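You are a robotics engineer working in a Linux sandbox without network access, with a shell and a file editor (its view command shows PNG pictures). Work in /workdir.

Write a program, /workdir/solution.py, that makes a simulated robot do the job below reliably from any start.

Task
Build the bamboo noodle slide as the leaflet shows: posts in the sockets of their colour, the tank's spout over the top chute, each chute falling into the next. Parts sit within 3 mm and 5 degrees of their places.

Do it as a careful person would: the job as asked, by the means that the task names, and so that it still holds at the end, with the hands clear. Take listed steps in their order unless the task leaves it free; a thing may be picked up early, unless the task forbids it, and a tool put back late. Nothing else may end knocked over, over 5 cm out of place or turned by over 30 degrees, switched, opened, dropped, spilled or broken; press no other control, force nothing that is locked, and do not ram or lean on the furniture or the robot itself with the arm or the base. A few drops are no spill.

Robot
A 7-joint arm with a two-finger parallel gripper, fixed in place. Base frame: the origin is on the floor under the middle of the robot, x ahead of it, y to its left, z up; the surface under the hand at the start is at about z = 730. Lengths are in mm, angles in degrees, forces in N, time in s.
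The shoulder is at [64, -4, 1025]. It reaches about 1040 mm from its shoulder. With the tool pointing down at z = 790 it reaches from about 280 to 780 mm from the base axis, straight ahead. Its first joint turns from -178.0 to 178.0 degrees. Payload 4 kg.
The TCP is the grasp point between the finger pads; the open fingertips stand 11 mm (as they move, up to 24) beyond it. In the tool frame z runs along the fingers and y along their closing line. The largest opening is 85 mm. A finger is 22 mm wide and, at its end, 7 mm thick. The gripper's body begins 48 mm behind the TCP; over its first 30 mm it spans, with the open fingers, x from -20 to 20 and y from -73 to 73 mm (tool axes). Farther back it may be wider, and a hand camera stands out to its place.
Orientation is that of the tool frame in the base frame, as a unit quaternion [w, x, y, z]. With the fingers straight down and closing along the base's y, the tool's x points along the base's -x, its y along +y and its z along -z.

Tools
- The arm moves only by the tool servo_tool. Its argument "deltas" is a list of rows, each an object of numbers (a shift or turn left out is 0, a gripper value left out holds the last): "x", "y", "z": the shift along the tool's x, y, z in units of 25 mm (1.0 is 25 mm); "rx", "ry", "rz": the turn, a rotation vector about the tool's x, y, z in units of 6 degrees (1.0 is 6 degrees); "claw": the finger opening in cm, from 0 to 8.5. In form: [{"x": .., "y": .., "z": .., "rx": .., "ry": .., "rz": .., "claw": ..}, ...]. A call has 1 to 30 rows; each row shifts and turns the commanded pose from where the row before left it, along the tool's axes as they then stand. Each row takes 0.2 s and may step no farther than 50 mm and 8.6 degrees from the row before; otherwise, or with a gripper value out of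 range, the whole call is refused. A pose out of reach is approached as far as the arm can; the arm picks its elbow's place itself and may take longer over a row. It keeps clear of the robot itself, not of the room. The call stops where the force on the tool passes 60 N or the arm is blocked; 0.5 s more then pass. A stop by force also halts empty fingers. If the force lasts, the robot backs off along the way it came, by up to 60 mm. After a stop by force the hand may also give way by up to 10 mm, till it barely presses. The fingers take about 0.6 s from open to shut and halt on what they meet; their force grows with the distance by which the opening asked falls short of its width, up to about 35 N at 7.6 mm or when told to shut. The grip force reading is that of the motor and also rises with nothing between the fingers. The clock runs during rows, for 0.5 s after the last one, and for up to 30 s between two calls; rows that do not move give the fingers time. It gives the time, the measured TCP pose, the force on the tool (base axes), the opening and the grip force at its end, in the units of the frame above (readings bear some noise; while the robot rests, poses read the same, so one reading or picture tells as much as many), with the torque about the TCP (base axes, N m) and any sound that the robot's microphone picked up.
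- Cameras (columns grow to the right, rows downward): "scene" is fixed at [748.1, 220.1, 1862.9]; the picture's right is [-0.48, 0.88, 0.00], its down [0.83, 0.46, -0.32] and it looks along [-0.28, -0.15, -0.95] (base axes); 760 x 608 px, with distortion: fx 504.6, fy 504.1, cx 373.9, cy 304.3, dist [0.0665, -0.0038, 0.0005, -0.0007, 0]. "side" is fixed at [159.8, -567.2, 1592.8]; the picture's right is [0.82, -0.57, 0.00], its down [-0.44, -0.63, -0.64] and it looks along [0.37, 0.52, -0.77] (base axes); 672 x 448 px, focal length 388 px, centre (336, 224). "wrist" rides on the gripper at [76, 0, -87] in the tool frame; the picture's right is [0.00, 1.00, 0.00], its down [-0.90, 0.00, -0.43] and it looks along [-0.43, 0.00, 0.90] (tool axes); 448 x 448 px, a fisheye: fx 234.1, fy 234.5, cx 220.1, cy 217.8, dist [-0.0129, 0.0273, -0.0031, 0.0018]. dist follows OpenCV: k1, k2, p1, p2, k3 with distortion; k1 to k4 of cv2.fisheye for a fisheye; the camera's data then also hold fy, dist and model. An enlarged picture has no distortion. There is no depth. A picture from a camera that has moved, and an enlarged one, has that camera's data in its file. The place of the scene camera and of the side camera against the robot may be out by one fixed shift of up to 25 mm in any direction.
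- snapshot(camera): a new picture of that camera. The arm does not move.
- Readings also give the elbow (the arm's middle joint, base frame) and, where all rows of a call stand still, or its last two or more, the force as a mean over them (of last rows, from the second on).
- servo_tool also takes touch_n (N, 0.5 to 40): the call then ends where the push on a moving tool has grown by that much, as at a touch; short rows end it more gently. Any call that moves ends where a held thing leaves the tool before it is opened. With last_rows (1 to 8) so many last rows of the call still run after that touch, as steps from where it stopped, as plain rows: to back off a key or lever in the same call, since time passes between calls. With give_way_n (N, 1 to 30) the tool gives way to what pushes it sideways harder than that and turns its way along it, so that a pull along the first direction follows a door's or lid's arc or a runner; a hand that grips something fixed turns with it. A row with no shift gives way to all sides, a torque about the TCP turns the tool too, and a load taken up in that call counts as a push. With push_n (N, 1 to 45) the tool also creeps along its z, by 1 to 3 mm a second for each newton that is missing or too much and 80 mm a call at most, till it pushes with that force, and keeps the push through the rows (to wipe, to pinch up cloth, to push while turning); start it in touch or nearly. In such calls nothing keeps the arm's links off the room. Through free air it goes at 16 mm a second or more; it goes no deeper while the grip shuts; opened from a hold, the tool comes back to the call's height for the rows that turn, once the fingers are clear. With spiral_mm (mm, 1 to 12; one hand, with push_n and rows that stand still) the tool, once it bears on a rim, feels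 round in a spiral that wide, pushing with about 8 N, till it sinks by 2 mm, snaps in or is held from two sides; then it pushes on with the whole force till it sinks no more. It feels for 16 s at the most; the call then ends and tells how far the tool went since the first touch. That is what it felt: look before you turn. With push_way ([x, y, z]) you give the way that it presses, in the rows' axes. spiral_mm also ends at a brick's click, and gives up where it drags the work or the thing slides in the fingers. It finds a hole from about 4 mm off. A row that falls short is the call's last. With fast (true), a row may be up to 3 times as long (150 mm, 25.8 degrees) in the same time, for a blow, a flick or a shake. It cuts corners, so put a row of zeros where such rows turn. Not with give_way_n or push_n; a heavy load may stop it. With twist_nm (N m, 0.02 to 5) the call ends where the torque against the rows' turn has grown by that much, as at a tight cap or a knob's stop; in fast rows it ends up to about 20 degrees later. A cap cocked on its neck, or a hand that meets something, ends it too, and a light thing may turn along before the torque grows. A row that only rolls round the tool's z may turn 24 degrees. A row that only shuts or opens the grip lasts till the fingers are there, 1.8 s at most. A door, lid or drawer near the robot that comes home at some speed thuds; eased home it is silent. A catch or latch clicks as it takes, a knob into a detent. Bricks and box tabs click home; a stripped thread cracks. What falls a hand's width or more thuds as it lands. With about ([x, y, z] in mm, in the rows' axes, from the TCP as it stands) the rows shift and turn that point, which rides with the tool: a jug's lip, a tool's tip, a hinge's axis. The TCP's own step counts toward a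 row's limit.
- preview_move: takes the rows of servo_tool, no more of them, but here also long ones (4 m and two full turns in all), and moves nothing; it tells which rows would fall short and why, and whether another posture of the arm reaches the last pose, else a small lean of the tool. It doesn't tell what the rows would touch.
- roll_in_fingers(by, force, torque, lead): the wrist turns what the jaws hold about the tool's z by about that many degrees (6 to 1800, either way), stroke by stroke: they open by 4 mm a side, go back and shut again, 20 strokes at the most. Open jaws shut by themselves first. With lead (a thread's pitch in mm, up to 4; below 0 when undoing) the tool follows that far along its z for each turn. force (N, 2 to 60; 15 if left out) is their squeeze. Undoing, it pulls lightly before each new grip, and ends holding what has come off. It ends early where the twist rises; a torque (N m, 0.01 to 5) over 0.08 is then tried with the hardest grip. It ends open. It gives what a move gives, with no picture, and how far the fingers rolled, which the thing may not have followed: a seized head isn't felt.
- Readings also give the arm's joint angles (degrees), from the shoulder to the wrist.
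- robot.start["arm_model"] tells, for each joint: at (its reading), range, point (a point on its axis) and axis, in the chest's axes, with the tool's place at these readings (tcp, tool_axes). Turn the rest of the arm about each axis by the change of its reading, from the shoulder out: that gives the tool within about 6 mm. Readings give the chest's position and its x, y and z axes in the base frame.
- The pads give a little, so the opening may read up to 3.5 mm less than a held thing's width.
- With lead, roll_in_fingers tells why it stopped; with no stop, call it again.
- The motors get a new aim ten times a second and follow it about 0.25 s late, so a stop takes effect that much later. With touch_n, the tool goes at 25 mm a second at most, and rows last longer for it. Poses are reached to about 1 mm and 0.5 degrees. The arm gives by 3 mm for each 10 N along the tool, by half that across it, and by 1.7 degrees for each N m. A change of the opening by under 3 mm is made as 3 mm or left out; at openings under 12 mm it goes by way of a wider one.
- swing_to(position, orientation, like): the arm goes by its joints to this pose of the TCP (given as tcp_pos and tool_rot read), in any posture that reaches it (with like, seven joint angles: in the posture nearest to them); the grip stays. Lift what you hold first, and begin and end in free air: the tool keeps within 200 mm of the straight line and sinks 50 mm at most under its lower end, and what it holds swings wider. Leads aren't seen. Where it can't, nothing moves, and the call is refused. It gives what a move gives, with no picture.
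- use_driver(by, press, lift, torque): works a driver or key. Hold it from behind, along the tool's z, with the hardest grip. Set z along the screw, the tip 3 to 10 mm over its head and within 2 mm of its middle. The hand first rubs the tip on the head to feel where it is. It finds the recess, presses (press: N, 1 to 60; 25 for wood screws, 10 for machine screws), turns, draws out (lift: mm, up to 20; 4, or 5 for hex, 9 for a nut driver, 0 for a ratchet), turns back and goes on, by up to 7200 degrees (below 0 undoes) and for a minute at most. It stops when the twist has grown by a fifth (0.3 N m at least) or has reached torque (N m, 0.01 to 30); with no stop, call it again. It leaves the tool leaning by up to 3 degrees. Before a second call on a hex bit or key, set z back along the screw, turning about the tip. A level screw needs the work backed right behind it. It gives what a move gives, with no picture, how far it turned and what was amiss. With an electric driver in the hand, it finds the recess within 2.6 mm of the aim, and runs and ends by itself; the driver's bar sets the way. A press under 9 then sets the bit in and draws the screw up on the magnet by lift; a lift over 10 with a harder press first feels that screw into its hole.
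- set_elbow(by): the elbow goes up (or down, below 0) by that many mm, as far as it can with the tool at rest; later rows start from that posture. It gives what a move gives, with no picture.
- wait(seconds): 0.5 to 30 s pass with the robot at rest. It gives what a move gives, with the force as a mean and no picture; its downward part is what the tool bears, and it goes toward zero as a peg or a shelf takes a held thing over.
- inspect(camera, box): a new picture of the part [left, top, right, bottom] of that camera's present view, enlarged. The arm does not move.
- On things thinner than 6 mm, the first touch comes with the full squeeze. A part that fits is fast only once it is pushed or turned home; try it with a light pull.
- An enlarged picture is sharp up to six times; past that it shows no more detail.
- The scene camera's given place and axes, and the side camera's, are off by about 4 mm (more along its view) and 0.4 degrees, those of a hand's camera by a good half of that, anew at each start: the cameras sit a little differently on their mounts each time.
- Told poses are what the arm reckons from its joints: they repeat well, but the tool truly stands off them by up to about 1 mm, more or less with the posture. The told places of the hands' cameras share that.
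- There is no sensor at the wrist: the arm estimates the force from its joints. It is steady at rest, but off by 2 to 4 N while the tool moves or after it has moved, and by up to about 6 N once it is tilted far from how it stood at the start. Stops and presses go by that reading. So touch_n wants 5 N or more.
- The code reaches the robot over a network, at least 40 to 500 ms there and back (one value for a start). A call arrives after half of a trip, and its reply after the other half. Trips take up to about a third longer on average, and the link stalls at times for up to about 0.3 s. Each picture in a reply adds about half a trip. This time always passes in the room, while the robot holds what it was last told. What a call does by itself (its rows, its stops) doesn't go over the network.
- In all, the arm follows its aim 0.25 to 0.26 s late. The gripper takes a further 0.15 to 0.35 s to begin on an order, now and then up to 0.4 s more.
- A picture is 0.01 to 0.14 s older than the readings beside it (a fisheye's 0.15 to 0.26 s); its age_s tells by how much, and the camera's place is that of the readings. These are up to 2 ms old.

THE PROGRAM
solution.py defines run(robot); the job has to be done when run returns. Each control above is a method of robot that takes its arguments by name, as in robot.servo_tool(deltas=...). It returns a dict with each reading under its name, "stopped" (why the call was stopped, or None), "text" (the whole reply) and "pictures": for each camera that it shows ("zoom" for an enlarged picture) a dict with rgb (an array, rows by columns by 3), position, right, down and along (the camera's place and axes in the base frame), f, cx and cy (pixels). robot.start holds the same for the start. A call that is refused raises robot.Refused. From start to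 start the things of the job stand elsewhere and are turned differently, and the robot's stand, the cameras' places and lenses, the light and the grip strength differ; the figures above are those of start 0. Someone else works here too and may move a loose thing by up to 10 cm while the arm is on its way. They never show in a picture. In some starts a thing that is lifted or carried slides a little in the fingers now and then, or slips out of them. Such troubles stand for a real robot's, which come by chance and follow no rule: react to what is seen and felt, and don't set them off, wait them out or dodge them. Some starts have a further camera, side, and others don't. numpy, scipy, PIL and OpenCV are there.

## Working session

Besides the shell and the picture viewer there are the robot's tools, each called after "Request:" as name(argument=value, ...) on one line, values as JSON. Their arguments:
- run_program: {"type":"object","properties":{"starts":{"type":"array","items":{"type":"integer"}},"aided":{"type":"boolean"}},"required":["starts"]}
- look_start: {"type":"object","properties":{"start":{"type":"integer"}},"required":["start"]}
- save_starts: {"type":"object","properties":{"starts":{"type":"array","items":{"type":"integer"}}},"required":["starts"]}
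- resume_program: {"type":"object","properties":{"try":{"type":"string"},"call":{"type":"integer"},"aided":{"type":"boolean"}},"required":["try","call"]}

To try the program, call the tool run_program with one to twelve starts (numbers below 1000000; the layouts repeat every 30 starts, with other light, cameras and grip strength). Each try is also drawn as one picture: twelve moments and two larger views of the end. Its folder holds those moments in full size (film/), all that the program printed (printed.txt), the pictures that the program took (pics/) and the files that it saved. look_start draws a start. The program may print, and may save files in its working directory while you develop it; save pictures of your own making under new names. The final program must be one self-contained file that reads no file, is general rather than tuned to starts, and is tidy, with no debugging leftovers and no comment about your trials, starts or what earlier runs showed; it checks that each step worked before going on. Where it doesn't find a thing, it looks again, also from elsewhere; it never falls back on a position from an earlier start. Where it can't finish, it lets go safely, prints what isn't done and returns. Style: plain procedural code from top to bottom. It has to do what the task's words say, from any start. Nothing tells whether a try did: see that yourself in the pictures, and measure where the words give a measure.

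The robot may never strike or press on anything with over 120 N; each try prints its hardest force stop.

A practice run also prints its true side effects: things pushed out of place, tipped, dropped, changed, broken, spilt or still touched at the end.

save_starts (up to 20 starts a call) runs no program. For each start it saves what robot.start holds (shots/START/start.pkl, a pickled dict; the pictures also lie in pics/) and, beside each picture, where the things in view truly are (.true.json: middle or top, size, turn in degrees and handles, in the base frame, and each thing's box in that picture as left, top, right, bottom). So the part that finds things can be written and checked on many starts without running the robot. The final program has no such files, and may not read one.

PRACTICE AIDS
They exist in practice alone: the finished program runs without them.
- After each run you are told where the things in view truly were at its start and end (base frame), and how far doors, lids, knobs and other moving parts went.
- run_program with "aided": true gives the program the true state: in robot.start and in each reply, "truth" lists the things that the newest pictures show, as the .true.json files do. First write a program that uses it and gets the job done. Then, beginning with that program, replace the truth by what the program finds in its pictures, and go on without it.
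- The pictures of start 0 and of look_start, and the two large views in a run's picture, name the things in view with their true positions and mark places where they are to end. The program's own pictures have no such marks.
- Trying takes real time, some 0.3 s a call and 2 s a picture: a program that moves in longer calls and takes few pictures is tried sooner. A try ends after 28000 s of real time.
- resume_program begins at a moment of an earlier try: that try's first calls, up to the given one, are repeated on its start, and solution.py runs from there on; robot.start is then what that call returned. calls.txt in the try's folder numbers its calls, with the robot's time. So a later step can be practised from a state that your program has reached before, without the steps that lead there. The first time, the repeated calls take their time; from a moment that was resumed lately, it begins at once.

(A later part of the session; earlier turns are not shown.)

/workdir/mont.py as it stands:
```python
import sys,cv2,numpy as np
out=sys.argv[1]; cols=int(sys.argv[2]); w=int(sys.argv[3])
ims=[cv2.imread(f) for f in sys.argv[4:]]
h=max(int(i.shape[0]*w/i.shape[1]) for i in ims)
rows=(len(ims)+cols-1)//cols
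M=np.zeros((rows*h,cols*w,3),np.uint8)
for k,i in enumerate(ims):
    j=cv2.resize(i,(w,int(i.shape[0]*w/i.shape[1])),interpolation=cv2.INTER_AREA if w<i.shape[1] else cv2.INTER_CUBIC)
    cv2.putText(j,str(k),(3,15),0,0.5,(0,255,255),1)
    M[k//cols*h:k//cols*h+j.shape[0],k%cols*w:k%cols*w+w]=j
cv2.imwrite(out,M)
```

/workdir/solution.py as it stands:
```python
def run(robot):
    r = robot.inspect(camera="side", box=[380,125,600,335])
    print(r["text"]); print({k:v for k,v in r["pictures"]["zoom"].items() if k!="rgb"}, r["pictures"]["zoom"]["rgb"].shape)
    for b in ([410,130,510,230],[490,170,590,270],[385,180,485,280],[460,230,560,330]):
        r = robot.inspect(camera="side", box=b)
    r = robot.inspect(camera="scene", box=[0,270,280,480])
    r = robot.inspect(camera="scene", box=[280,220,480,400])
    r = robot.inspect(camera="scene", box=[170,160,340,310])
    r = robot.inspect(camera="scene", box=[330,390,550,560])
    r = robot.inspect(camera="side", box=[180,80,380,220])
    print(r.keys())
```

View /workdir/pics/m1.png

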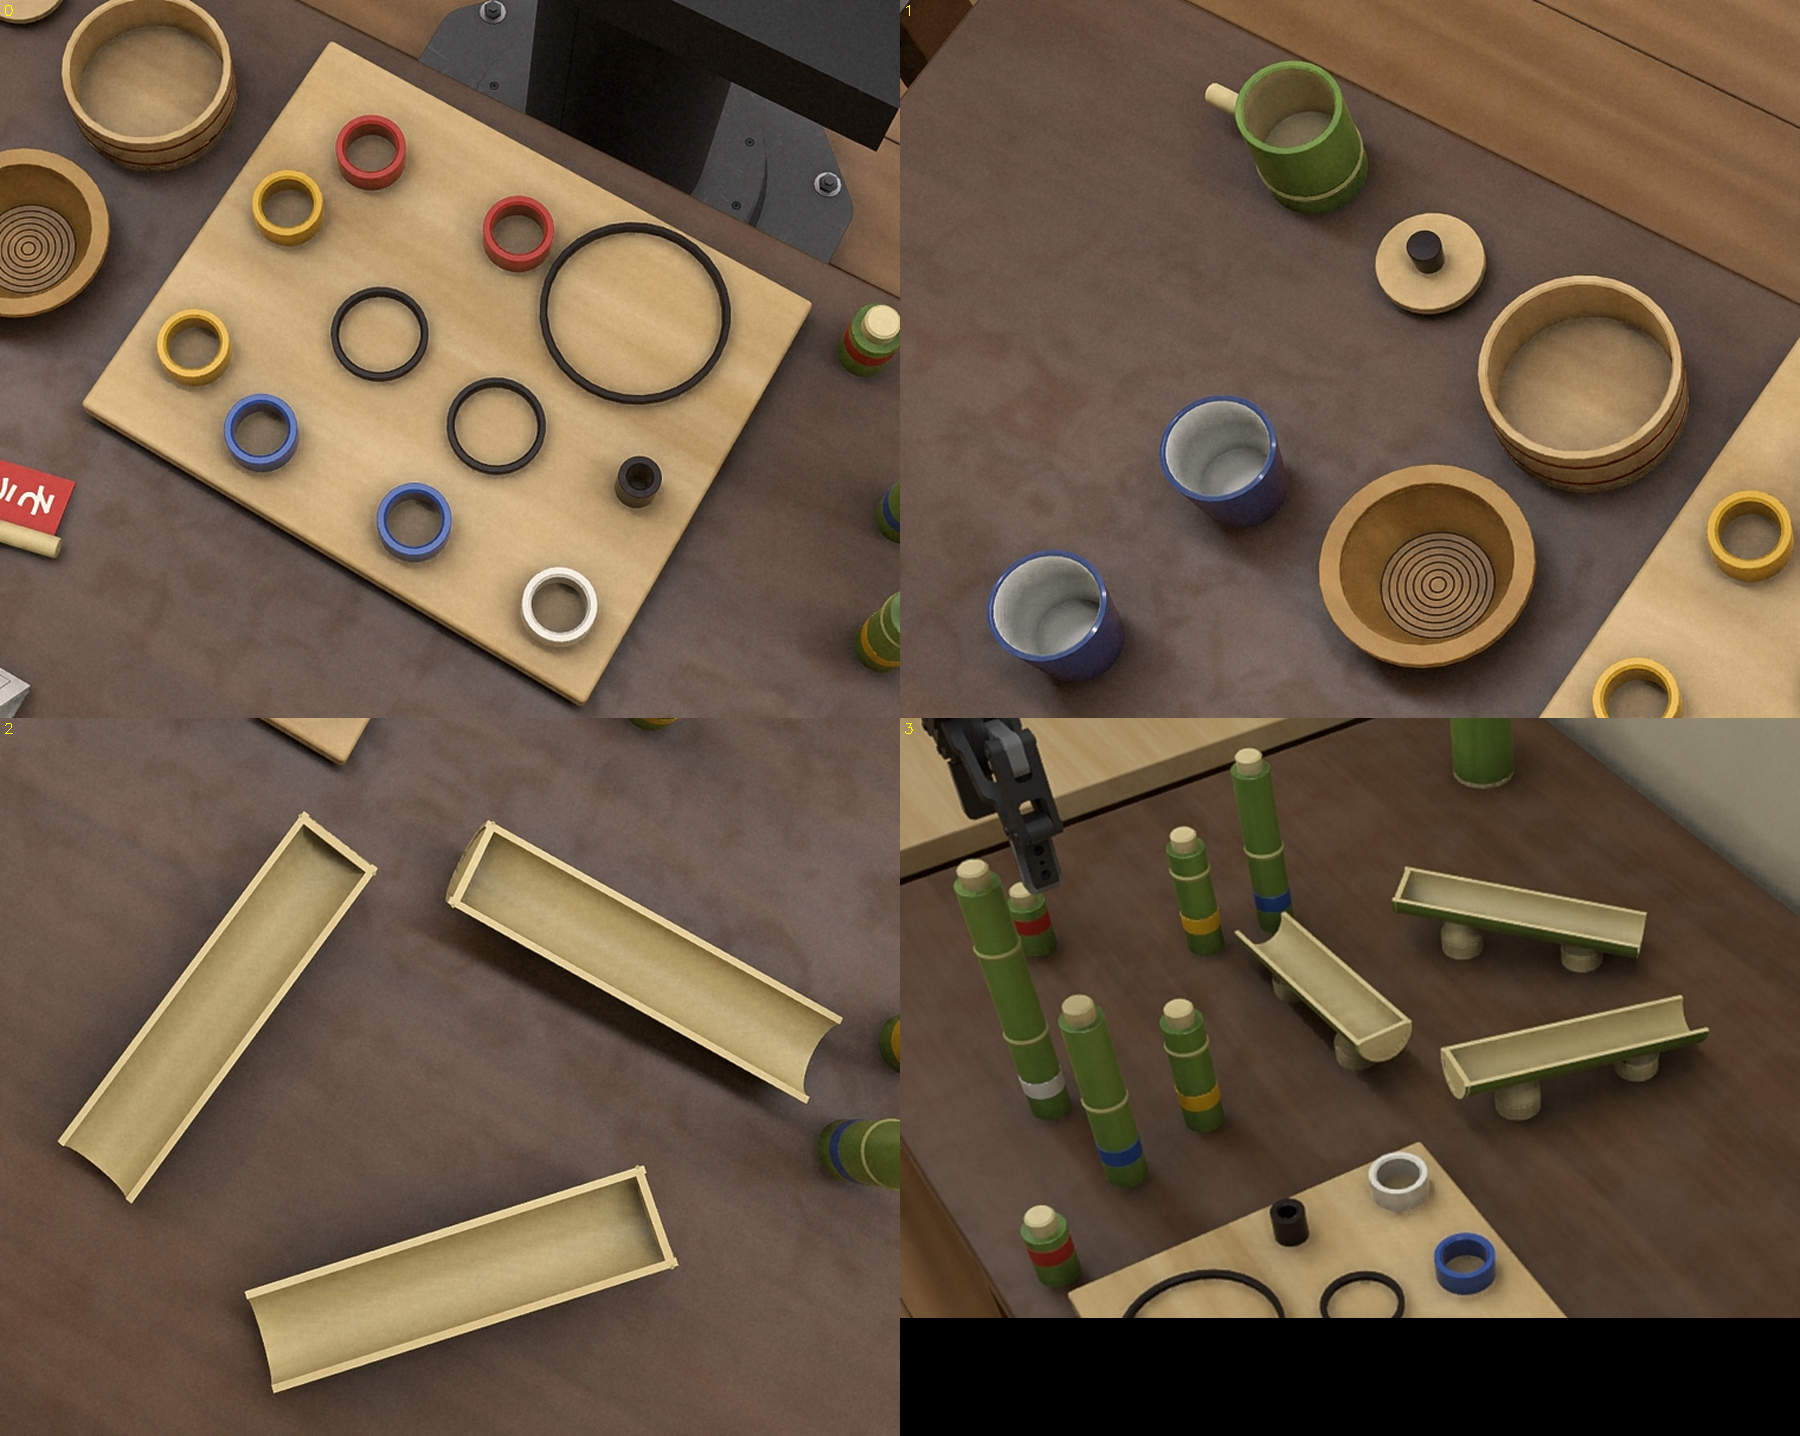

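```bash
cd /workdir; python3 - <<'E'
import json,pickle,glob
for s in range(20):
    d=pickle.load(open(f'shots/{s}/start.pkl','rb'))
    T={}
    for f in glob.glob(f'shots/{s}/pics/*.true.json'):
        for t in json.load(open(f))['things']:
            T[(t['name'],tuple(t['centre']))]=t
    print(s,d['tcp_pos'],d['tool_rot'],list(d['pictures']),d['pictures']['scene']['position'],d['pictures']['scene']['rgb'].shape,d['pictures']['wrist']['f'],d['pictures']['wrist'].get('model'),d['pictures']['wrist']['rgb'].shape, d['arm_model']['point'][1],d['chest position'])
    print('    ',' '.join(f"{k[0].replace('bamboo ','').replace(' post','P').split()[-1]}({k[1][0]:.0f},{k[1][1]:.0f}"+(f",{t['yaw']:.0f}" if 'post' not in k[0] else '')+")" for k,t in T.items()), T[list(T)[0]]['foot_top_z'])
E
```

```text
0 [379.8, 321.1, 1019.3] [0.003, -0.001, 1.0, 0.0] ['scene', 'wrist', 'side'] [ 748.1  220.1 1862.9] (608, 760, 3) 234.1 fisheye (448, 448, 3) [63.7, -3.9, 0.0] [-0.0, 0.1, 1024.7]
     board(432,54,-92) shortP(310,262) shortP(444,610) mediumP(462,343) mediumP(558,532) longP(390,323) longP(620,525) tankP(373,422) chute(766,374,-45) chute(592,389,90) chute(711,214,-9) tank(321,-398,-93) lid(343,-295,170) tub(368,-185,-90) sieve(490,-199,-94) cup(492,-313,36) [730.0, 774.0]
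1 [540.2, -60.7, 976.1] [0.0, 0.0, 1.0, 0.0] ['scene', 'wrist', 'side'] [ 202.7   30.3 1837. ] (608, 760, 3) 234.1 fisheye (448, 448, 3) [61.8, -5.0, 0.0] [0.0, 0.0, 1024.7]
     board(468,180,-90) shortP(399,389) shortP(343,453) mediumP(291,322) mediumP(406,459) longP(464,691) longP(686,530) tankP(397,543) chute(497,477,-94) chute(587,482,-84) chute(772,314,61) tank(342,-303,-111) lid(445,-280,-10) tub(318,-100,36) sieve(488,-81,-97) cup(518,-195,-168) [730.0, 774.0]
2 [460.0, 17.5, 1061.9] [0.0, 0.001, 1.0, 0.002] ['scene', 'wrist', 'side'] [  58.  -292.9 2141. ] (608, 760, 3) 234.1 fisheye (448, 448, 3) [56.1, -3.7, 0.0] [0.2, 0.0, 1024.8]
     board(468,130,-90) shortP(297,327) shortP(628,401) mediumP(303,566) mediumP(335,391) longP(668,336) longP(412,376) tankP(401,532) chute(484,433,-91) chute(537,600,177) chute(689,467,-176) tank(311,-261,-108) lid(488,-293,4) tub(384,-135,-91) sieve(518,-133,-89) cup(457,-410,51) [730.0, 774.0]
3 [433.8, 152.3, 1058.8] [0.0, 0.0, 1.0, 0.0] ['scene', 'wrist', 'side'] [ 223.8  -68.2 1877.2] (608, 760, 3) 234.1 fisheye (448, 448, 3) [58.2, -5.1, 0.0] [0.1, 0.0, 1024.9]
     board(468,180,-90) shortP(451,642) shortP(314,649) mediumP(381,473) mediumP(563,663) longP(412,410) longP(347,403) tankP(395,532) chute(483,486,-93) chute(550,496,-90) chute(772,396,41) tank(460,-366,140) lid(582,-334,-40) tub(364,-71,148) sieve(508,-75,-6) cup(564,-222,-28) [730.0, 774.0]
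4 [536.7, 88.1, 983.8] [0.001, 0.0, 1.0, -0.001] ['scene', 'wrist', 'side'] [ 217.7    8.3 1880. ] (608, 760, 3) 234.1 fisheye (448, 448, 3) [58.1, -5.0, 0.0] [-0.0, -0.1, 1024.9]
     board(496,94,-92) shortP(303,129) shortP(344,406) mediumP(630,556) mediumP(426,576) longP(354,328) longP(361,630) tankP(304,264) chute(444,404,-78) chute(539,398,-96) chute(796,368,-164) tank(326,-340,101) lid(640,-443,10) tub(351,-190,179) sieve(514,-177,-99) cup(512,-302,-111) [730.0, 774.0]
5 [322.4, 327.8, 1058.6] [0.0, 0.0, 1.0, 0.0] ['scene', 'wrist', 'side'] [ 270.8  -43.4 1932.6] (608, 760, 3) 234.1 fisheye (448, 448, 3) [64.1, -3.5, 0.0] [0.0, 0.0, 1024.8]
     board(558,106,-89) shortP(384,216) shortP(414,340) mediumP(436,397) mediumP(680,569) longP(422,472) longP(498,416) tankP(510,330) chute(573,396,-90) chute(650,396,-90) chute(902,288,-2) tank(409,-341,79) lid(499,-437,-55) tub(458,-166,-90) sieve(590,-159,-111) cup(666,-327,87) [730.0, 774.0]
6 [428.9, -166.9, 1072.7] [0.0, 0.0, 1.0, 0.0] ['scene', 'wrist', 'side'] [ 593.8 -181.6 1891.5] (608, 760, 3) 234.1 fisheye (448, 448, 3) [60.6, -5.3, 0.0] [0.0, 0.1, 1024.7]
     board(485,-45,-86) shortP(298,24) shortP(315,236) mediumP(452,265) mediumP(395,168) longP(710,163) longP(448,390) tankP(512,432) chute(779,302,12) chute(538,276,-83) chute(720,11,65) tank(432,-483,-165) lid(298,-451,41) tub(350,-587,177) sieve(418,-366,-83) cup(544,-439,15) [730.0, 774.0]
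7 [454.9, 67.3, 1041.3] [0.0, 0.0, 1.0, 0.002] ['scene', 'wrist', 'side'] [ -24.8   37.9 2178.2] (608, 760, 3) 234.1 fisheye (448, 448, 3) [57.0, -4.4, 0.0] [0.1, 0.2, 1024.7]
     board(525,25,176) shortP(300,219) shortP(317,135) mediumP(358,228) mediumP(450,237) longP(730,225) longP(408,524) tankP(322,283) chute(478,386,-93) chute(556,363,-90) chute(654,368,-112) tank(450,-435,-104) lid(363,-344,-10) tub(386,-233,-84) sieve(527,-232,-1) cup(581,-475,-6) [730.0, 774.0]
8 [317.4, 314.1, 982.1] [0.0, 0.001, 1.0, 0.001] ['scene', 'wrist', 'side'] [ 299.  -285.5 1868.9] (608, 760, 3) 234.1 fisheye (448, 448, 3) [64.0, -3.6, 0.0] [0.0, -0.0, 1024.8]
     board(551,80,-91) shortP(363,341) shortP(366,106) mediumP(468,484) mediumP(369,470) longP(767,259) longP(420,331) tankP(467,426) chute(534,456,86) chute(600,396,-90) chute(713,412,-69) tank(606,-348,-76) lid(511,-387,29) tub(377,-298,106) sieve(567,-195,-68) cup(388,-163,82) [730.0, 774.0]
9 [447.6, 308.2, 1045.5] [0.001, 0.0, 1.0, 0.001] ['scene', 'wrist', 'side'] [  70.8  120.1 2205.9] (608, 760, 3) 234.1 fisheye (448, 448, 3) [62.9, -4.5, 0.0] [-0.2, -0.0, 1025.2]
     board(518,180,-90) shortP(468,456) shortP(385,465) mediumP(453,597) mediumP(346,304) longP(463,395) longP(724,463) tankP(396,528) chute(533,483,-90) chute(620,567,-98) chute(800,279,-39) tank(397,-223,-72) lid(558,-281,-156) tub(402,-80,163) sieve(566,-73,-103) cup(594,-195,-171) [730.0, 774.0]
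10 [480.6, 155.8, 1060.1] [0.0, 0.0, 1.0, 0.0] ['scene', 'wrist', 'side'] [  66.9 -257.2 2161.8] (608, 760, 3) 234.1 fisheye (448, 448, 3) [59.2, -5.3, 0.0] [-0.1, -0.1, 1024.9]
     board(468,80,-90) shortP(347,313) shortP(661,252) mediumP(380,461) mediumP(323,419) longP(293,132) longP(328,502) tankP(401,371) chute(464,407,-90) chute(537,512,-96) chute(725,382,48) tank(331,-356,-15) lid(627,-395,68) tub(381,-193,67) sieve(520,-193,-2) cup(351,-455,-172) [730.0, 774.0]
11 [527.6, 61.2, 983.8] [0.0, 0.001, 1.0, 0.0] ['scene', 'wrist', 'side'] [ 353.1 -199.9 1899.3] (608, 760, 3) 234.1 fisheye (448, 448, 3) [57.8, -4.9, 0.0] [0.1, -0.1, 1024.8]
     board(596,33,88) shortP(394,190) shortP(581,326) mediumP(458,242) mediumP(454,334) longP(356,534) longP(403,80) tankP(378,258) chute(523,346,-90) chute(683,433,-179) chute(754,351,-173) tank(420,-418,-153) lid(388,-96,-33) tub(419,-250,-67) sieve(553,-213,-178) cup(756,-421,40) [730.0, 774.0]
12 [506.0, -197.9, 995.8] [0.0, 0.001, 1.0, 0.0] ['scene', 'wrist', 'side'] [ 179.1    3.8 2163.6] (608, 760, 3) 234.1 fisheye (448, 448, 3) [59.9, -5.4, 0.0] [-0.1, 0.3, 1024.8]
     board(512,89,-89) shortP(339,175) shortP(704,272) mediumP(401,364) mediumP(450,308) longP(694,64) longP(583,545) tankP(457,443) chute(523,385,-87) chute(600,396,-90) chute(862,304,165) tank(345,-378,108) lid(444,-323,63) tub(429,-189,97) sieve(555,-167,-89) cup(575,-433,134) [730.0, 774.0]
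13 [460.1, 0.5, 1042.1] [0.0, 0.001, 1.0, 0.0] ['scene', 'wrist', 'side'] [ 107.5  175.5 2199.2] (608, 760, 3) 234.1 fisheye (448, 448, 3) [56.0, -3.6, 0.0] [0.1, -0.0, 1024.8]
     board(468,30,-90) shortP(712,118) shortP(563,524) mediumP(336,277) mediumP(334,331) longP(371,475) longP(399,295) tankP(396,395) chute(474,353,-95) chute(550,346,-90) chute(791,328,-38) tank(376,-330,-2) lid(534,-350,128) tub(383,-206,-97) sieve(520,-220,179) cup(607,-492,-42) [730.0, 774.0]
14 [455.2, 137.2, 974.4] [0.0, -0.001, 1.0, 0.0] ['scene', 'wrist', 'side'] [ -58.1 -133.5 2137. ] (608, 760, 3) 234.1 fisheye (448, 448, 3) [58.7, -5.2, 0.0] [-0.1, 0.1, 1024.8]
     board(468,130,-90) shortP(290,175) shortP(357,538) mediumP(295,468) mediumP(341,334) longP(640,296) longP(509,584) tankP(720,358) chute(471,425,-92) chute(548,434,-88) chute(616,497,-90) tank(373,-284,-129) lid(480,-259,107) tub(349,-124,90) sieve(498,-147,-88) cup(567,-392,1) [730.0, 774.0]
15 [428.0, 168.3, 1051.1] [0.0, 0.0, 1.0, 0.0] ['scene', 'wrist', 'side'] [ 137.7   29.3 2213. ] (608, 760, 3) 234.1 fisheye (448, 448, 3) [59.8, -5.4, 0.0] [0.0, 0.1, 1024.6]
     board(515,-13,-85) shortP(448,346) shortP(539,446) mediumP(377,316) mediumP(427,246) longP(342,386) longP(464,495) tankP(415,419) chute(516,286,-92) chute(606,319,-93) chute(882,111,131) tank(389,-512,61) lid(541,-538,-116) tub(428,-302,-15) sieve(577,-313,-91) cup(636,-422,-99) [730.0, 774.0]
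16 [519.3, -163.6, 976.6] [-0.001, 0.0, 1.0, 0.0] ['scene', 'wrist', 'side'] [ 721.4  249.6 1874.5] (608, 760, 3) 234.1 fisheye (448, 448, 3) [60.7, -5.3, 0.0] [0.3, -0.0, 1024.8]
     board(523,94,-88) shortP(392,517) shortP(343,39) mediumP(370,589) mediumP(408,406) longP(437,455) longP(502,619) tankP(348,237) chute(512,382,-85) chute(597,384,-91) chute(776,269,-109) tank(395,-311,111) lid(570,-333,169) tub(425,-173,170) sieve(567,-168,-84) cup(426,-452,8) [730.0, 774.0]
17 [468.0, -178.3, 1035.8] [0.0, 0.0, 1.0, 0.0] ['scene', 'wrist', 'side'] [ 263.3 -128.2 1953.5] (608, 760, 3) 234.1 fisheye (448, 448, 3) [60.6, -5.3, 0.0] [-0.1, -0.0, 1024.7]
     board(526,-17,-91) shortP(426,207) shortP(709,119) mediumP(423,466) mediumP(363,449) longP(450,289) longP(347,195) tankP(411,358) chute(516,271,-88) chute(623,403,-98) chute(812,214,-2) tank(380,-435,78) lid(547,-428,7) tub(390,-293,157) sieve(570,-299,-84) cup(480,-546,-77) [730.0, 774.0]
18 [405.3, 308.5, 1047.5] [0.001, 0.0, 1.0, 0.0] ['scene', 'wrist', 'side'] [ 180.5  264.7 1951.9] (608, 760, 3) 234.1 fisheye (448, 448, 3) [63.5, -4.1, 0.0] [-0.1, 0.1, 1024.9]
     board(482,178,-92) shortP(441,438) shortP(322,419) mediumP(464,640) mediumP(342,672) longP(443,557) longP(314,597) tankP(555,638) chute(523,476,81) chute(758,206,48) chute(748,388,161) tank(481,-367,150) lid(620,-301,167) tub(362,-82,-137) sieve(519,-83,-95) cup(453,-209,-2) [730.0, 774.0]
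19 [538.1, -77.8, 1018.5] [0.001, 0.0, 1.0, -0.001] ['scene', 'wrist', 'side'] [ 610.8 -105.5 1951.2] (608, 760, 3) 234.1 fisheye (448, 448, 3) [61.6, -5.1, 0.0] [-0.0, -0.1, 1024.7]
     board(548,99,-94) shortP(385,542) shortP(428,330) mediumP(455,448) mediumP(600,548) longP(368,332) longP(749,140) tankP(715,343) chute(530,415,-95) chute(616,393,-87) chute(891,323,7) tank(440,-477,-107) lid(682,-336,67) tub(415,-186,-135) sieve(573,-197,-94) cup(576,-351,42) [730.0, 774.0]
```

```bash
cd /workdir; cat > base.py <<'E'
import numpy as np, time
from scipy.spatial.transform import Rotation as Rot
def pose(r):
    q=r["tool_rot"]; return np.array(r["tcp_pos"],float), Rot.from_quat([q[1],q[2],q[3],q[0]]).as_matrix()
def quat(R):
    q=Rot.from_matrix(R).as_quat(); return [float(q[3]),float(q[0]),float(q[1]),float(q[2])]
def Rz(a): return Rot.from_euler('z',a,degrees=True).as_matrix()
def Ry(a): return Rot.from_euler('y',a,degrees=True).as_matrix()
def Rx(a): return Rot.from_euler('x',a,degrees=True).as_matrix()
DOWN=np.diag([-1.,1,-1])
def tool(yaw,pitch=0): return Rz(yaw)@Ry(-pitch)@DOWN
S={}
def rows(p0,R0,p1,R1,step=40,ang=8):
    rv=Rot.from_matrix(R0.T@R1).as_rotvec()
    n=int(max(1,np.ceil(np.linalg.norm(p1-p0)/step),np.ceil(np.degrees(np.linalg.norm(rv))/ang)))
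    out=[]
    for i in range(n):
        R=R0@Rot.from_rotvec(rv*i/n).as_matrix()
        d=R.T@(p1-p0)/n/25; a=np.degrees(rv)/n/6
        out.append(dict(x=d[0],y=d[1],z=d[2],rx=a[0],ry=a[1],rz=a[2]))
    return [{k:float(v) for k,v in o.items()} for o in out]
def go(robot,p,R,step=40,**kw):
    p0,R0=pose(S['r']); rr=rows(p0,R0,np.array(p,float),R,step)
    for i in range(0,len(rr),30):
        t=time.time()
        S['r']=r=robot.servo_tool(deltas=rr[i:i+30],**kw)
    p1,R1=pose(r)
    print('go',np.round(p,1),'err',np.round(p1-p,1),np.round(np.degrees(Rot.from_matrix(R1@R.T).as_rotvec()),2),r['stopped'],r['joint angles'],r['force'],list(r['pictures']),round(time.time()-t,1))
    return r
def claw(robot,mm):
    S['r']=r=robot.servo_tool(deltas=[{'claw':mm/10}])
    print('claw',mm,r['finger_gap'],r['grip_force'])
    return r
E
cat base.py > solution.py; cat >> solution.py <<'E'
def run(robot):
    S['r']=robot.start
    print([t['name'] for t in robot.start['truth']] if isinstance(robot.start['truth'],list) else robot.start['truth'].keys())
    r=go(robot,[450,50,1020],tool(0))
    print(r['text']); print(r.keys())
    r=go(robot,[450,50,1020],tool(0))
    r=go(robot,[560,-200,1020],tool(0,40))
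    r=robot.snapshot(camera='wrist'); print(r['text']); print(r.keys()); print([t['name'] for t in r['truth']])
    r=robot.inspect(camera='wrist',box=[100,100,348,348]); print(r['text']); print({k:v for k,v in r["pictures"]["zoom"].items() if k!="rgb"}, r["pictures"]["zoom"]["rgb"].shape)
    print([t['name'] for t in r.get('truth',[])])
    r=robot.inspect(camera='wrist',box=[0,0,448,448]); print(r['text']); print({k:v for k,v in r["pictures"]["zoom"].items() if k!="rgb"}, r["pictures"]["zoom"]["rgb"].shape)
    r=robot.inspect(camera='wrist',box=[20,100,100,180]); print(r['text']); print({k:v for k,v in r["pictures"]["zoom"].items() if k!="rgb"}, r["pictures"]["zoom"]["rgb"].shape)
    r=robot.inspect(camera='scene',box=[170,260,330,380]); print([t['name'] for t in r.get('truth',[])])
    r=go(robot,[560,-200,1020],tool(0))
    p0,R0=pose(S['r'])
    r=robot.preview_move(deltas=rows(p0,R0,np.array([900,290,770.]),R0,step=100));print(r)
    r=robot.preview_move(deltas=rows(p0,R0,np.array([900,290,770.]),tool(20,30),step=100));print(r)
E
```

```text
(no output)
```

Request:
run_program(starts=[0], aided=true)

```text
start 0: the program ran to its end; ended at 8 s after 11 calls; force stops 0; side effects: none; picture: runs/003_start0/film.png
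truly, at the start (base frame, mm): noodle slide board middle [432.0, 54.0, 752.0], turned -92.0 degrees; short bamboo post middle [310.0, 262.0, 758.0], turned 85.0 degrees; short bamboo post middle [444.0, 610.0, 758.0], turned 174.0 degrees; medium bamboo post middle [462.0, 343.0, 784.0], turned -69.0 degrees; medium bamboo post middle [558.0, 532.0, 784.0], turned -162.0 degrees; long bamboo post middle [390.0, 323.0, 808.0], turned -7.0 degrees; long bamboo post middle [620.0, 525.0, 808.0], turned 1.0 degrees; tank bamboo post middle [373.0, 422.0, 836.0], turned -95.0 degrees; bamboo chute middle [766.0, 374.0, 758.0], turned -45.0 degrees; bamboo chute middle [592.0, 389.0, 758.0], turned 90.0 degrees; bamboo chute middle [711.0, 214.0, 758.0], turned -9.0 degrees; bamboo water tank middle [321.0, -398.0, 760.0], turned -93.0 degrees; tank lid middle [343.0, -295.0, 744.0], turned 170.0 degrees; catch tub middle [368.0, -185.0, 751.0], turned -90.0 degrees; bamboo sieve middle [490.0, -199.0, 746.0], turned -94.0 degrees; dipping cup middle [492.0, -313.0, 754.0], turned 36.0 degrees
truly, at the end (base frame, mm): noodle slide board middle [432.0, 54.0, 752.0], turned -92.0 degrees; short bamboo post middle [310.0, 262.0, 758.0], turned 85.0 degrees; short bamboo post middle [444.0, 610.0, 758.0], turned 174.0 degrees; medium bamboo post middle [462.0, 343.0, 784.0], turned -69.0 degrees; medium bamboo post middle [558.0, 532.0, 784.0], turned -162.0 degrees; long bamboo post middle [390.0, 323.0, 808.0], turned -7.0 degrees; long bamboo post middle [620.0, 525.0, 808.0], turned 1.0 degrees; tank bamboo post middle [373.0, 422.0, 836.0], turned -95.0 degrees; bamboo chute middle [766.0, 374.0, 758.0], turned -45.0 degrees; bamboo chute middle [592.0, 389.0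, 758.0], turned 90.0 degrees; bamboo chute middle [711.0, 214.0, 758.0], turned -9.0 degrees; bamboo water tank middle [321.0, -398.0, 760.0], turned -93.0 degrees; tank lid middle [343.0, -295.0, 744.0], turned 170.0 degrees; catch tub middle [368.0, -185.0, 751.0], turned -90.0 degrees; bamboo sieve middle [490.0, -199.0, 746.0], turned -94.0 degrees; dipping cup middle [492.0, -313.0, 754.0], turned 36.0 degrees
'yaw': 36.0, 'tilt': 0, 'foot_top_z': [730.0, 778.0]}], 'pictures': {}}
{'stopped': None, 'text': 'every row is in reach', 'every row is in reach': '', 'truth': [{'name': 'noodle slide board', 'centre': [432.0, 54.0, 752.0], 'size': [330.0, 270.0, 44.0], 'yaw': -92.0, 'tilt': 0, 'foot_top_z': [730.0, 774.0]}, {'name': 'short bamboo post', 'centre': [310.0, 262.0, 758.0], 'size': [30.0, 30.0, 57.0], 'yaw': 85.0, 'tilt': 0, 'foot_top_z': [730.0, 787.0]}, {'name': 'short bamboo post', 'centre': [444.0, 610.0, 758.0], 'size': [30.0, 30.0, 57.0], 'yaw': 174.0, 'tilt': 0, 'foot_top_z': [730.0, 787.0]}, {'name': 'medium bamboo post', 'centre': [462.0, 343.0, 784.0], 'size': [30.0, 30.0, 107.0], 'yaw': -69.0, 'tilt': 0, 'foot_top_z': [730.0, 837.0]}, {'name': 'medium bamboo post', 'centre': [558.0, 532.0, 784.0], 'size': [30.0, 30.0, 107.0], 'yaw': -162.0, 'tilt': 0, 'foot_top_z': [730.0, 837.0]}, {'name': 'long bamboo post', 'centre': [390.0, 323.0, 808.0], 'size': [30.0, 30.0, 157.0], 'yaw': -7.0, 'tilt': 0, 'foot_top_z': [730.0, 887.0]}, {'name': 'long bamboo post', 'centre': [620.0, 525.0, 808.0], 'size': [30.0, 30.0, 157.0], 'yaw': 1.0, 'tilt': 0, 'foot_top_z': [730.0, 887.0]}, {'name': 'tank bamboo post', 'centre': [373.0, 422.0, 836.0], 'size': [30.0, 30.0, 212.0], 'yaw': -95.0, 'tilt': 0, 'foot_top_z': [730.0, 942.0]}, {'name': 'bamboo chute', 'centre': [766.0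, 374.0, 758.0], 'size': [201.0, 46.0, 56.0], 'yaw': -45.0, 'tilt': 0, 'foot_top_z': [730.0, 786.0]}, {'name': 'bamboo chute', 'centre': [592.0, 389.0, 758.0], 'size': [201.0, 46.0, 56.0], 'yaw': 90.0, 'tilt': 0, 'foot_top_z': [730.0, 786.0]}, {'name': 'bamboo chute', 'centre': [711.0, 214.0, 758.0], 'size': [201.0, 46.0, 56.0], 'yaw': -9.0, 'tilt': 0, 'foot_top_z': [730.0, 786.0]}, {'name': 'bamboo water tank', 'centre': [321.0, -398.0, 760.0], 'size': [88.0, 54.0, 60.0], 'yaw': -93.0, 'tilt': 0, 'foot_top_z': [730.0, 790.0]}, {'name': 'tank lid', 'centre': [343.0, -295.0, 744.0], 'size': [56.0, 56.0, 28.0], 'yaw': 170.0, 'tilt': 0, 'foot_top_z': [730.0, 758.0]}, {'name': 'catch tub', 'centre': [368.0, -185.0, 751.0], 'size': [100.0, 100.0, 42.0], 'yaw': -90.0, 'tilt': 0, 'foot_top_z': [730.0, 772.0]}, {'name': 'bamboo sieve', 'centre': [490.0, -199.0, 746.0], 'size': [104.0, 104.0, 32.0], 'yaw': -94.0, 'tilt': 0, 'foot_top_z': [730.0, 762.0]}, {'name': 'dipping cup', 'centre': [492.0, -313.0, 754.0], 'size': [56.0, 53.0, 48.0], 'yaw': 36.0, 'tilt': 0, 'foot_top_z': [730.0, 778.0]}], 'pictures': {}}
```

```bash
cd /workdir/runs/003_start0; cut -c1-420 printed.txt; cat calls.txt; ls pics
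```

```text
['noodle slide board', 'short bamboo post', 'short bamboo post', 'medium bamboo post', 'medium bamboo post', 'long bamboo post', 'long bamboo post', 'tank bamboo post', 'bamboo chute', 'bamboo chute', 'bamboo chute', 'bamboo water tank', 'tank lid', 'catch tub', 'bamboo sieve', 'dipping cup']
go [ 450   50 1020] err [-0.2 -0.7  0.1] [ 0.23 -0.11  0.23] None [12.9, 13.0, 7.4, 96.5, -1.9, 70.4, 175.2] [1.2, 1.7, -0.8] [] 1.6
clock: 2.2
tcp_pos: [449.8, 49.3, 1020.1]
tool_rot: [0.001, -0.002, 1.0, 0.002]
force: [1.2, 1.7, -0.8]
wrist_torque: [-0.39, 0.37, 0.0]
finger_gap: 85.2
grip_force: 0.0
joint angles: [12.9, 13.0, 7.4, 96.5, -1.9, 70.4, 175.2]
elbow: [155.0, 16.0, 1435.1]
joints allow a turn about the tool's z of: [360.0, 0.0]
chest position: [-0.0, 0.1, 1024.7]
chest axes: [[1.0, 0.0, 0.0], [0.0, 1.0, 0.0], [0.0, 0.0, 1.0]]
dict_keys(['stopped', 'text', 'clock', 'tcp_pos', 'tool_rot', 'force', 'wrist_torque', 'finger_gap', 'grip_force', 'joint angles', 'elbow', "joints allow a turn about the tool's z of", 'chest position', 'chest axes', 'truth', 'pictures'])
go [ 450   50 1020] err [0.6 1.2 0. ] [-0.34  0.23 -0.46] None [13.4, 13.5, 7.4, 96.0, -1.5, 70.9, 174.0] [1.2, 0.3, -0.7] [] 0.5
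go [ 560 -200 1020] err [1.4 0.3 0.1] [ 0.21 -0.13  0.44] None [-85.0, 36.1, -78.5, 108.4, 47.1, 28.8, 167.2] [0.9, 1.4, -2.4] [] 2.2
taken
dict_keys(['stopped', 'text', 'taken', 'truth', 'pictures'])
['noodle slide board', 'short bamboo post', 'short bamboo post', 'medium bamboo post', 'medium bamboo post', 'long bamboo post', 'long bamboo post', 'tank bamboo post', 'bamboo chute', 'bamboo chute', 'bamboo chute', 'bamboo water tank', 'tank lid', 'catch tub', 'bamboo sieve', 'dipping cup']
1.44 times; it has an f, cx and cy of its own
{'position': array([ 446.8, -200.7, 1037.1]), 'right': array([-3.1e-03,  1.0e+00,  3.0e-04]), 'down': array([0.4117, 0.001 , 0.9113]), 'along': array([ 0.9113,  0.0029, -0.4117]), 'f': 337.2, 'cx': 215.0, 'cy': 210.1, 'age_s': 0.199} (448, 448, 3)
['noodle slide board', 'short bamboo post', 'short bamboo post', 'medium bamboo post', 'medium bamboo post', 'long bamboo post', 'long bamboo post', 'tank bamboo post', 'bamboo chute', 'bamboo chute', 'bamboo chute', 'bamboo water tank', 'tank lid', 'catch tub', 'bamboo sieve', 'dipping cup']
0.45 times; it has an f, cx and cy of its own
{'position': array([ 446.9, -200.5, 1036.7]), 'right': array([-0.0046,  1.    ,  0.002 ]), 'down': array([4.106e-01, 1.000e-04, 9.118e-01]), 'along': array([ 0.9118,  0.005 , -0.4106]), 'f': 104.4, 'cx': 223.8, 'cy': 223.8, 'age_s': 0.187} (448, 448, 3)
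2.67 times; it has an f, cx and cy of its own
{'position': array([ 446.9, -200.6, 1036.5]), 'right': array([-0.0042,  1.    ,  0.0023]), 'down': array([ 4.107e-01, -4.000e-04,  9.118e-01]), 'along': array([ 0.9118,  0.0048, -0.4107]), 'f': 625.9, 'cx': 804.5, 'cy': 516.3, 'age_s': 0.207} (448, 448, 3)
['noodle slide board', 'short bamboo post', 'short bamboo post', 'medium bamboo post', 'medium bamboo post', 'long bamboo post', 'long bamboo post', 'tank bamboo post', 'bamboo chute', 'bamboo chute', 'bamboo chute', 'bamboo water tank', 'tank lid', 'catch tub', 'bamboo sieve', 'dipping cup']
go [ 560 -200 1020] err [-0.6  0.  -0.1] [-0.23  0.    0.  ] None [-49.0, 45.0, -62.0, 65.1, 38.9, 89.8, 175.7] [-0.2, 0.0, 0.0] [] 1.3
{'stopped': None, 'text': 'would fall short: row 5, 6, 7 (row 5: joint 4 at its end (1 is at the shoulder); short by 57.0 mm and 0.0 degrees; no clear posture reaches the last pose from here)', 'would fall short': 'row 5, 6, 7 (row 5: joint 4 at its end (1 is at the shoulder); short by 57.0 mm and 0.0 degrees; no clear posture reaches the last pose from here)', 'truth': [{'name': 'noodle slide board', 'centre': [432.
{'stopped': None, 'text': 'every row is in reach', 'every row is in reach': '', 'truth': [{'name': 'noodle slide board', 'centre': [432.0, 54.0, 752.0], 'size': [330.0, 270.0, 44.0], 'yaw': -92.0, 'tilt': 0, 'foot_top_z': [730.0, 774.0]}, {'name': 'short bamboo post', 'centre': [310.0, 262.0, 758.0], 'size': [30.0, 30.0, 57.0], 'yaw': 85.0, 'tilt': 0, 'foot_top_z': [730.0, 787.0]}, {'name': 'short bamboo post', 'cent
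1 2.2 s servo_tool
2 3.0 s servo_tool
3 5.5 s servo_tool
4 5.6 s snapshot
5 5.7 s inspect
6 5.8 s inspect
7 6.0 s inspect
8 6.1 s inspect
9 7.9 s servo_tool
10 8.0 s preview_move
11 8.0 s preview_move
000_scene.json
000_scene.png
000_side.json
000_side.png
000_wrist.json
000_wrist.png
005_wrist.json
005_wrist.png
006_zoom.json
006_zoom.png
007_zoom.json
007_zoom.png
008_zoom.json
008_zoom.png
009_zoom.json
009_zoom.png
```

```bash
cd /workdir/runs/003_start0; python3 ../../mont.py ../../pics/m1.png 4 448 pics/00[5678]*.png; cd /workdir; python3 - <<'E'
import pickle
for s in range(20):
    d=pickle.load(open(f'shots/{s}/start.pkl','rb'))
    w=d['pictures']['wrist']
    print(s,d['tcp_pos'],d['joint angles'],d['arm_model']['range'][6],d['arm_model']['range'][5], w['position']-d['tcp_pos'],w['along'],w['cx'],w['cy'],w['dist'], d['pictures']['scene']['f'])
E
```

```text
0 [379.8, 321.1, 1019.3] [43.0, 21.1, -2.9, 85.4, 1.3, 73.4, 134.0] [-175.0, 175.0] [-117.0, 117.0] [-76.7  -0.3  86.3] [ 0.4343  0.0019 -0.9007] 220.1 217.8 [-0.0129  0.0273 -0.0031  0.0018] 504.6
1 [540.2, -60.7, 976.1] [20.1, 31.2, 44.4, 85.5, -22.3, 72.4, -153.0] [-175.0, 175.0] [-117.0, 117.0] [-76.4   0.7  86.4] [ 4.310e-01  7.000e-04 -9.024e-01] 220.1 217.8 [-0.0129  0.0273 -0.0031  0.0018] 543.5
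2 [460.0, 17.5, 1061.9] [-46.2, 42.7, -95.0, 87.5, 42.6, 95.1, 134.1] [-175.0, 175.0] [-117.0, 117.0] [-75.3   0.5  86.6] [ 0.4297  0.0017 -0.9029] 220.1 217.8 [-0.0129  0.0273 -0.0031  0.0018] 810.7
3 [433.8, 152.3, 1058.8] [-19.8, 23.3, -61.3, 87.5, 20.6, 81.4, 137.4] [-175.0, 175.0] [-117.0, 117.0] [-75.4   0.6  86.8] [ 4.303e-01 -2.000e-04 -9.027e-01] 220.1 217.8 [-0.0129  0.0273 -0.0031  0.0018] 558.7
4 [536.7, 88.1, 983.8] [-20.6, 37.2, -55.1, 82.0, 30.8, 76.6, 144.1] [-175.0, 175.0] [-117.0, 117.0] [-76.1  -0.5  86.3] [ 4.319e-01 -6.000e-04 -9.019e-01] 220.1 217.8 [-0.0129  0.0273 -0.0031  0.0018] 482.7
5 [322.4, 327.8, 1058.6] [49.5, 15.5, -2.2, 86.0, 0.6, 78.6, 128.2] [-175.0, 175.0] [-117.0, 117.0] [-75.8   0.7  86.5] [ 4.304e-01 -2.000e-04 -9.027e-01] 220.1 217.8 [-0.0129  0.0273 -0.0031  0.0018] 569.3
6 [428.9, -166.9, 1072.7] [6.1, 14.6, 40.3, 87.6, -9.5, 81.3, -145.2] [-175.0, 175.0] [-117.0, 117.0] [-75.8  -0.4  86.7] [ 4.301e-01 -9.000e-04 -9.028e-01] 220.1 217.8 [-0.0129  0.0273 -0.0031  0.0018] 497.5
7 [454.9, 67.3, 1041.3] [-34.2, 25.0, -64.3, 90.5, 22.7, 78.9, 147.6] [-175.0, 175.0] [-117.0, 117.0] [-74.6  -0.4  86.6] [ 0.4285  0.002  -0.9035] 220.1 217.8 [-0.0129  0.0273 -0.0031  0.0018] 810.7
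8 [317.4, 314.1, 982.1] [48.7, 17.0, -2.3, 98.6, 0.7, 64.4, 128.7] [-175.0, 175.0] [-117.0, 117.0] [-76.6  -0.2  86.6] [ 4.295e-01  9.000e-04 -9.030e-01] 220.1 217.8 [-0.0129  0.0273 -0.0031  0.0018] 511.2
9 [447.6, 308.2, 1045.5] [33.2, 26.4, -8.5, 72.6, 3.8, 81.2, 138.6] [-175.0, 175.0] [-117.0, 117.0] [-76.4  -0.8  86.6] [ 4.299e-01  3.000e-04 -9.029e-01] 220.1 217.8 [-0.0129  0.0273 -0.0031  0.0018] 810.7
10 [480.6, 155.8, 1060.1] [-8.7, 25.3, -45.5, 79.3, 17.9, 82.8, 143.7] [-175.0, 175.0] [-117.0, 117.0] [-76.5  -0.4  86.6] [ 4.316e-01  5.000e-04 -9.020e-01] 220.1 217.8 [-0.0129  0.0273 -0.0031  0.0018] 720.1
11 [527.6, 61.2, 983.8] [-24.2, 35.0, -53.6, 84.6, 28.5, 74.9, 148.0] [-175.0, 175.0] [-117.0, 117.0] [-75.3  -0.4  86.5] [ 4.289e-01 -4.000e-04 -9.033e-01] 220.1 217.8 [-0.0129  0.0273 -0.0031  0.0018] 618.3
12 [506.0, -197.9, 995.8] [-1.2, 29.1, 37.0, 82.1, -17.7, 74.6, -140.7] [-175.0, 175.0] [-117.0, 117.0] [-76.4   0.5  86.4] [ 4.309e-01 -1.000e-04 -9.024e-01] 220.1 217.8 [-0.0129  0.0273 -0.0031  0.0018] 809.9
13 [460.1, 0.5, 1042.1] [-48.2, 46.4, -97.3, 90.5, 46.1, 94.9, 132.8] [-175.0, 175.0] [-117.0, 117.0] [-75.2  -0.2  86.3] [ 4.302e-01 -7.000e-04 -9.027e-01] 220.1 217.8 [-0.0129  0.0273 -0.0031  0.0018] 753.2
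14 [455.2, 137.2, 974.4] [-14.0, 26.1, -47.7, 96.2, 20.7, 66.9, 141.0] [-175.0, 175.0] [-117.0, 117.0] [-76.4   0.1  86.2] [ 0.4311  0.0015 -0.9023] 220.1 217.8 [-0.0129  0.0273 -0.0031  0.0018] 810.7
15 [428.0, 168.3, 1051.1] [-1.6, 16.8, -34.8, 89.0, 9.8, 77.3, 145.7] [-175.0, 175.0] [-117.0, 117.0] [-75.8   1.1  86.4] [ 0.4319 -0.0018 -0.9019] 220.1 217.8 [-0.0129  0.0273 -0.0031  0.0018] 719.2
16 [519.3, -163.6, 976.6] [7.4, 31.7, 44.4, 84.5, -22.6, 73.1, -140.7] [-175.0, 175.0] [-117.0, 117.0] [-75.5  -0.8  86.6] [ 4.292e-01  1.000e-04 -9.032e-01] 220.1 217.8 [-0.0129  0.0273 -0.0031  0.0018] 594.8
17 [468.0, -178.3, 1035.8] [6.1, 22.5, 44.1, 85.7, -15.8, 78.1, -141.0] [-175.0, 175.0] [-117.0, 117.0] [-76.6  -0.2  86.3] [ 0.431  -0.0025 -0.9024] 220.1 217.8 [-0.0129  0.0273 -0.0031  0.0018] 504.8
18 [405.3, 308.5, 1047.5] [40.3, 21.6, -2.0, 79.4, 0.8, 79.1, 137.7] [-175.0, 175.0] [-117.0, 117.0] [-76.5  -0.5  86.2] [ 4.313e-01  4.000e-04 -9.022e-01] 220.1 217.8 [-0.0129  0.0273 -0.0031  0.0018] 546.8
19 [538.1, -77.8, 1018.5] [17.7, 29.0, 44.4, 80.2, -20.2, 78.8, -153.1] [-175.0, 175.0] [-117.0, 117.0] [-76.4   0.4  86.5] [ 4.325e-01  2.000e-04 -9.017e-01] 220.1 217.8 [-0.0129  0.0273 -0.0031  0.0018] 437.0
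```

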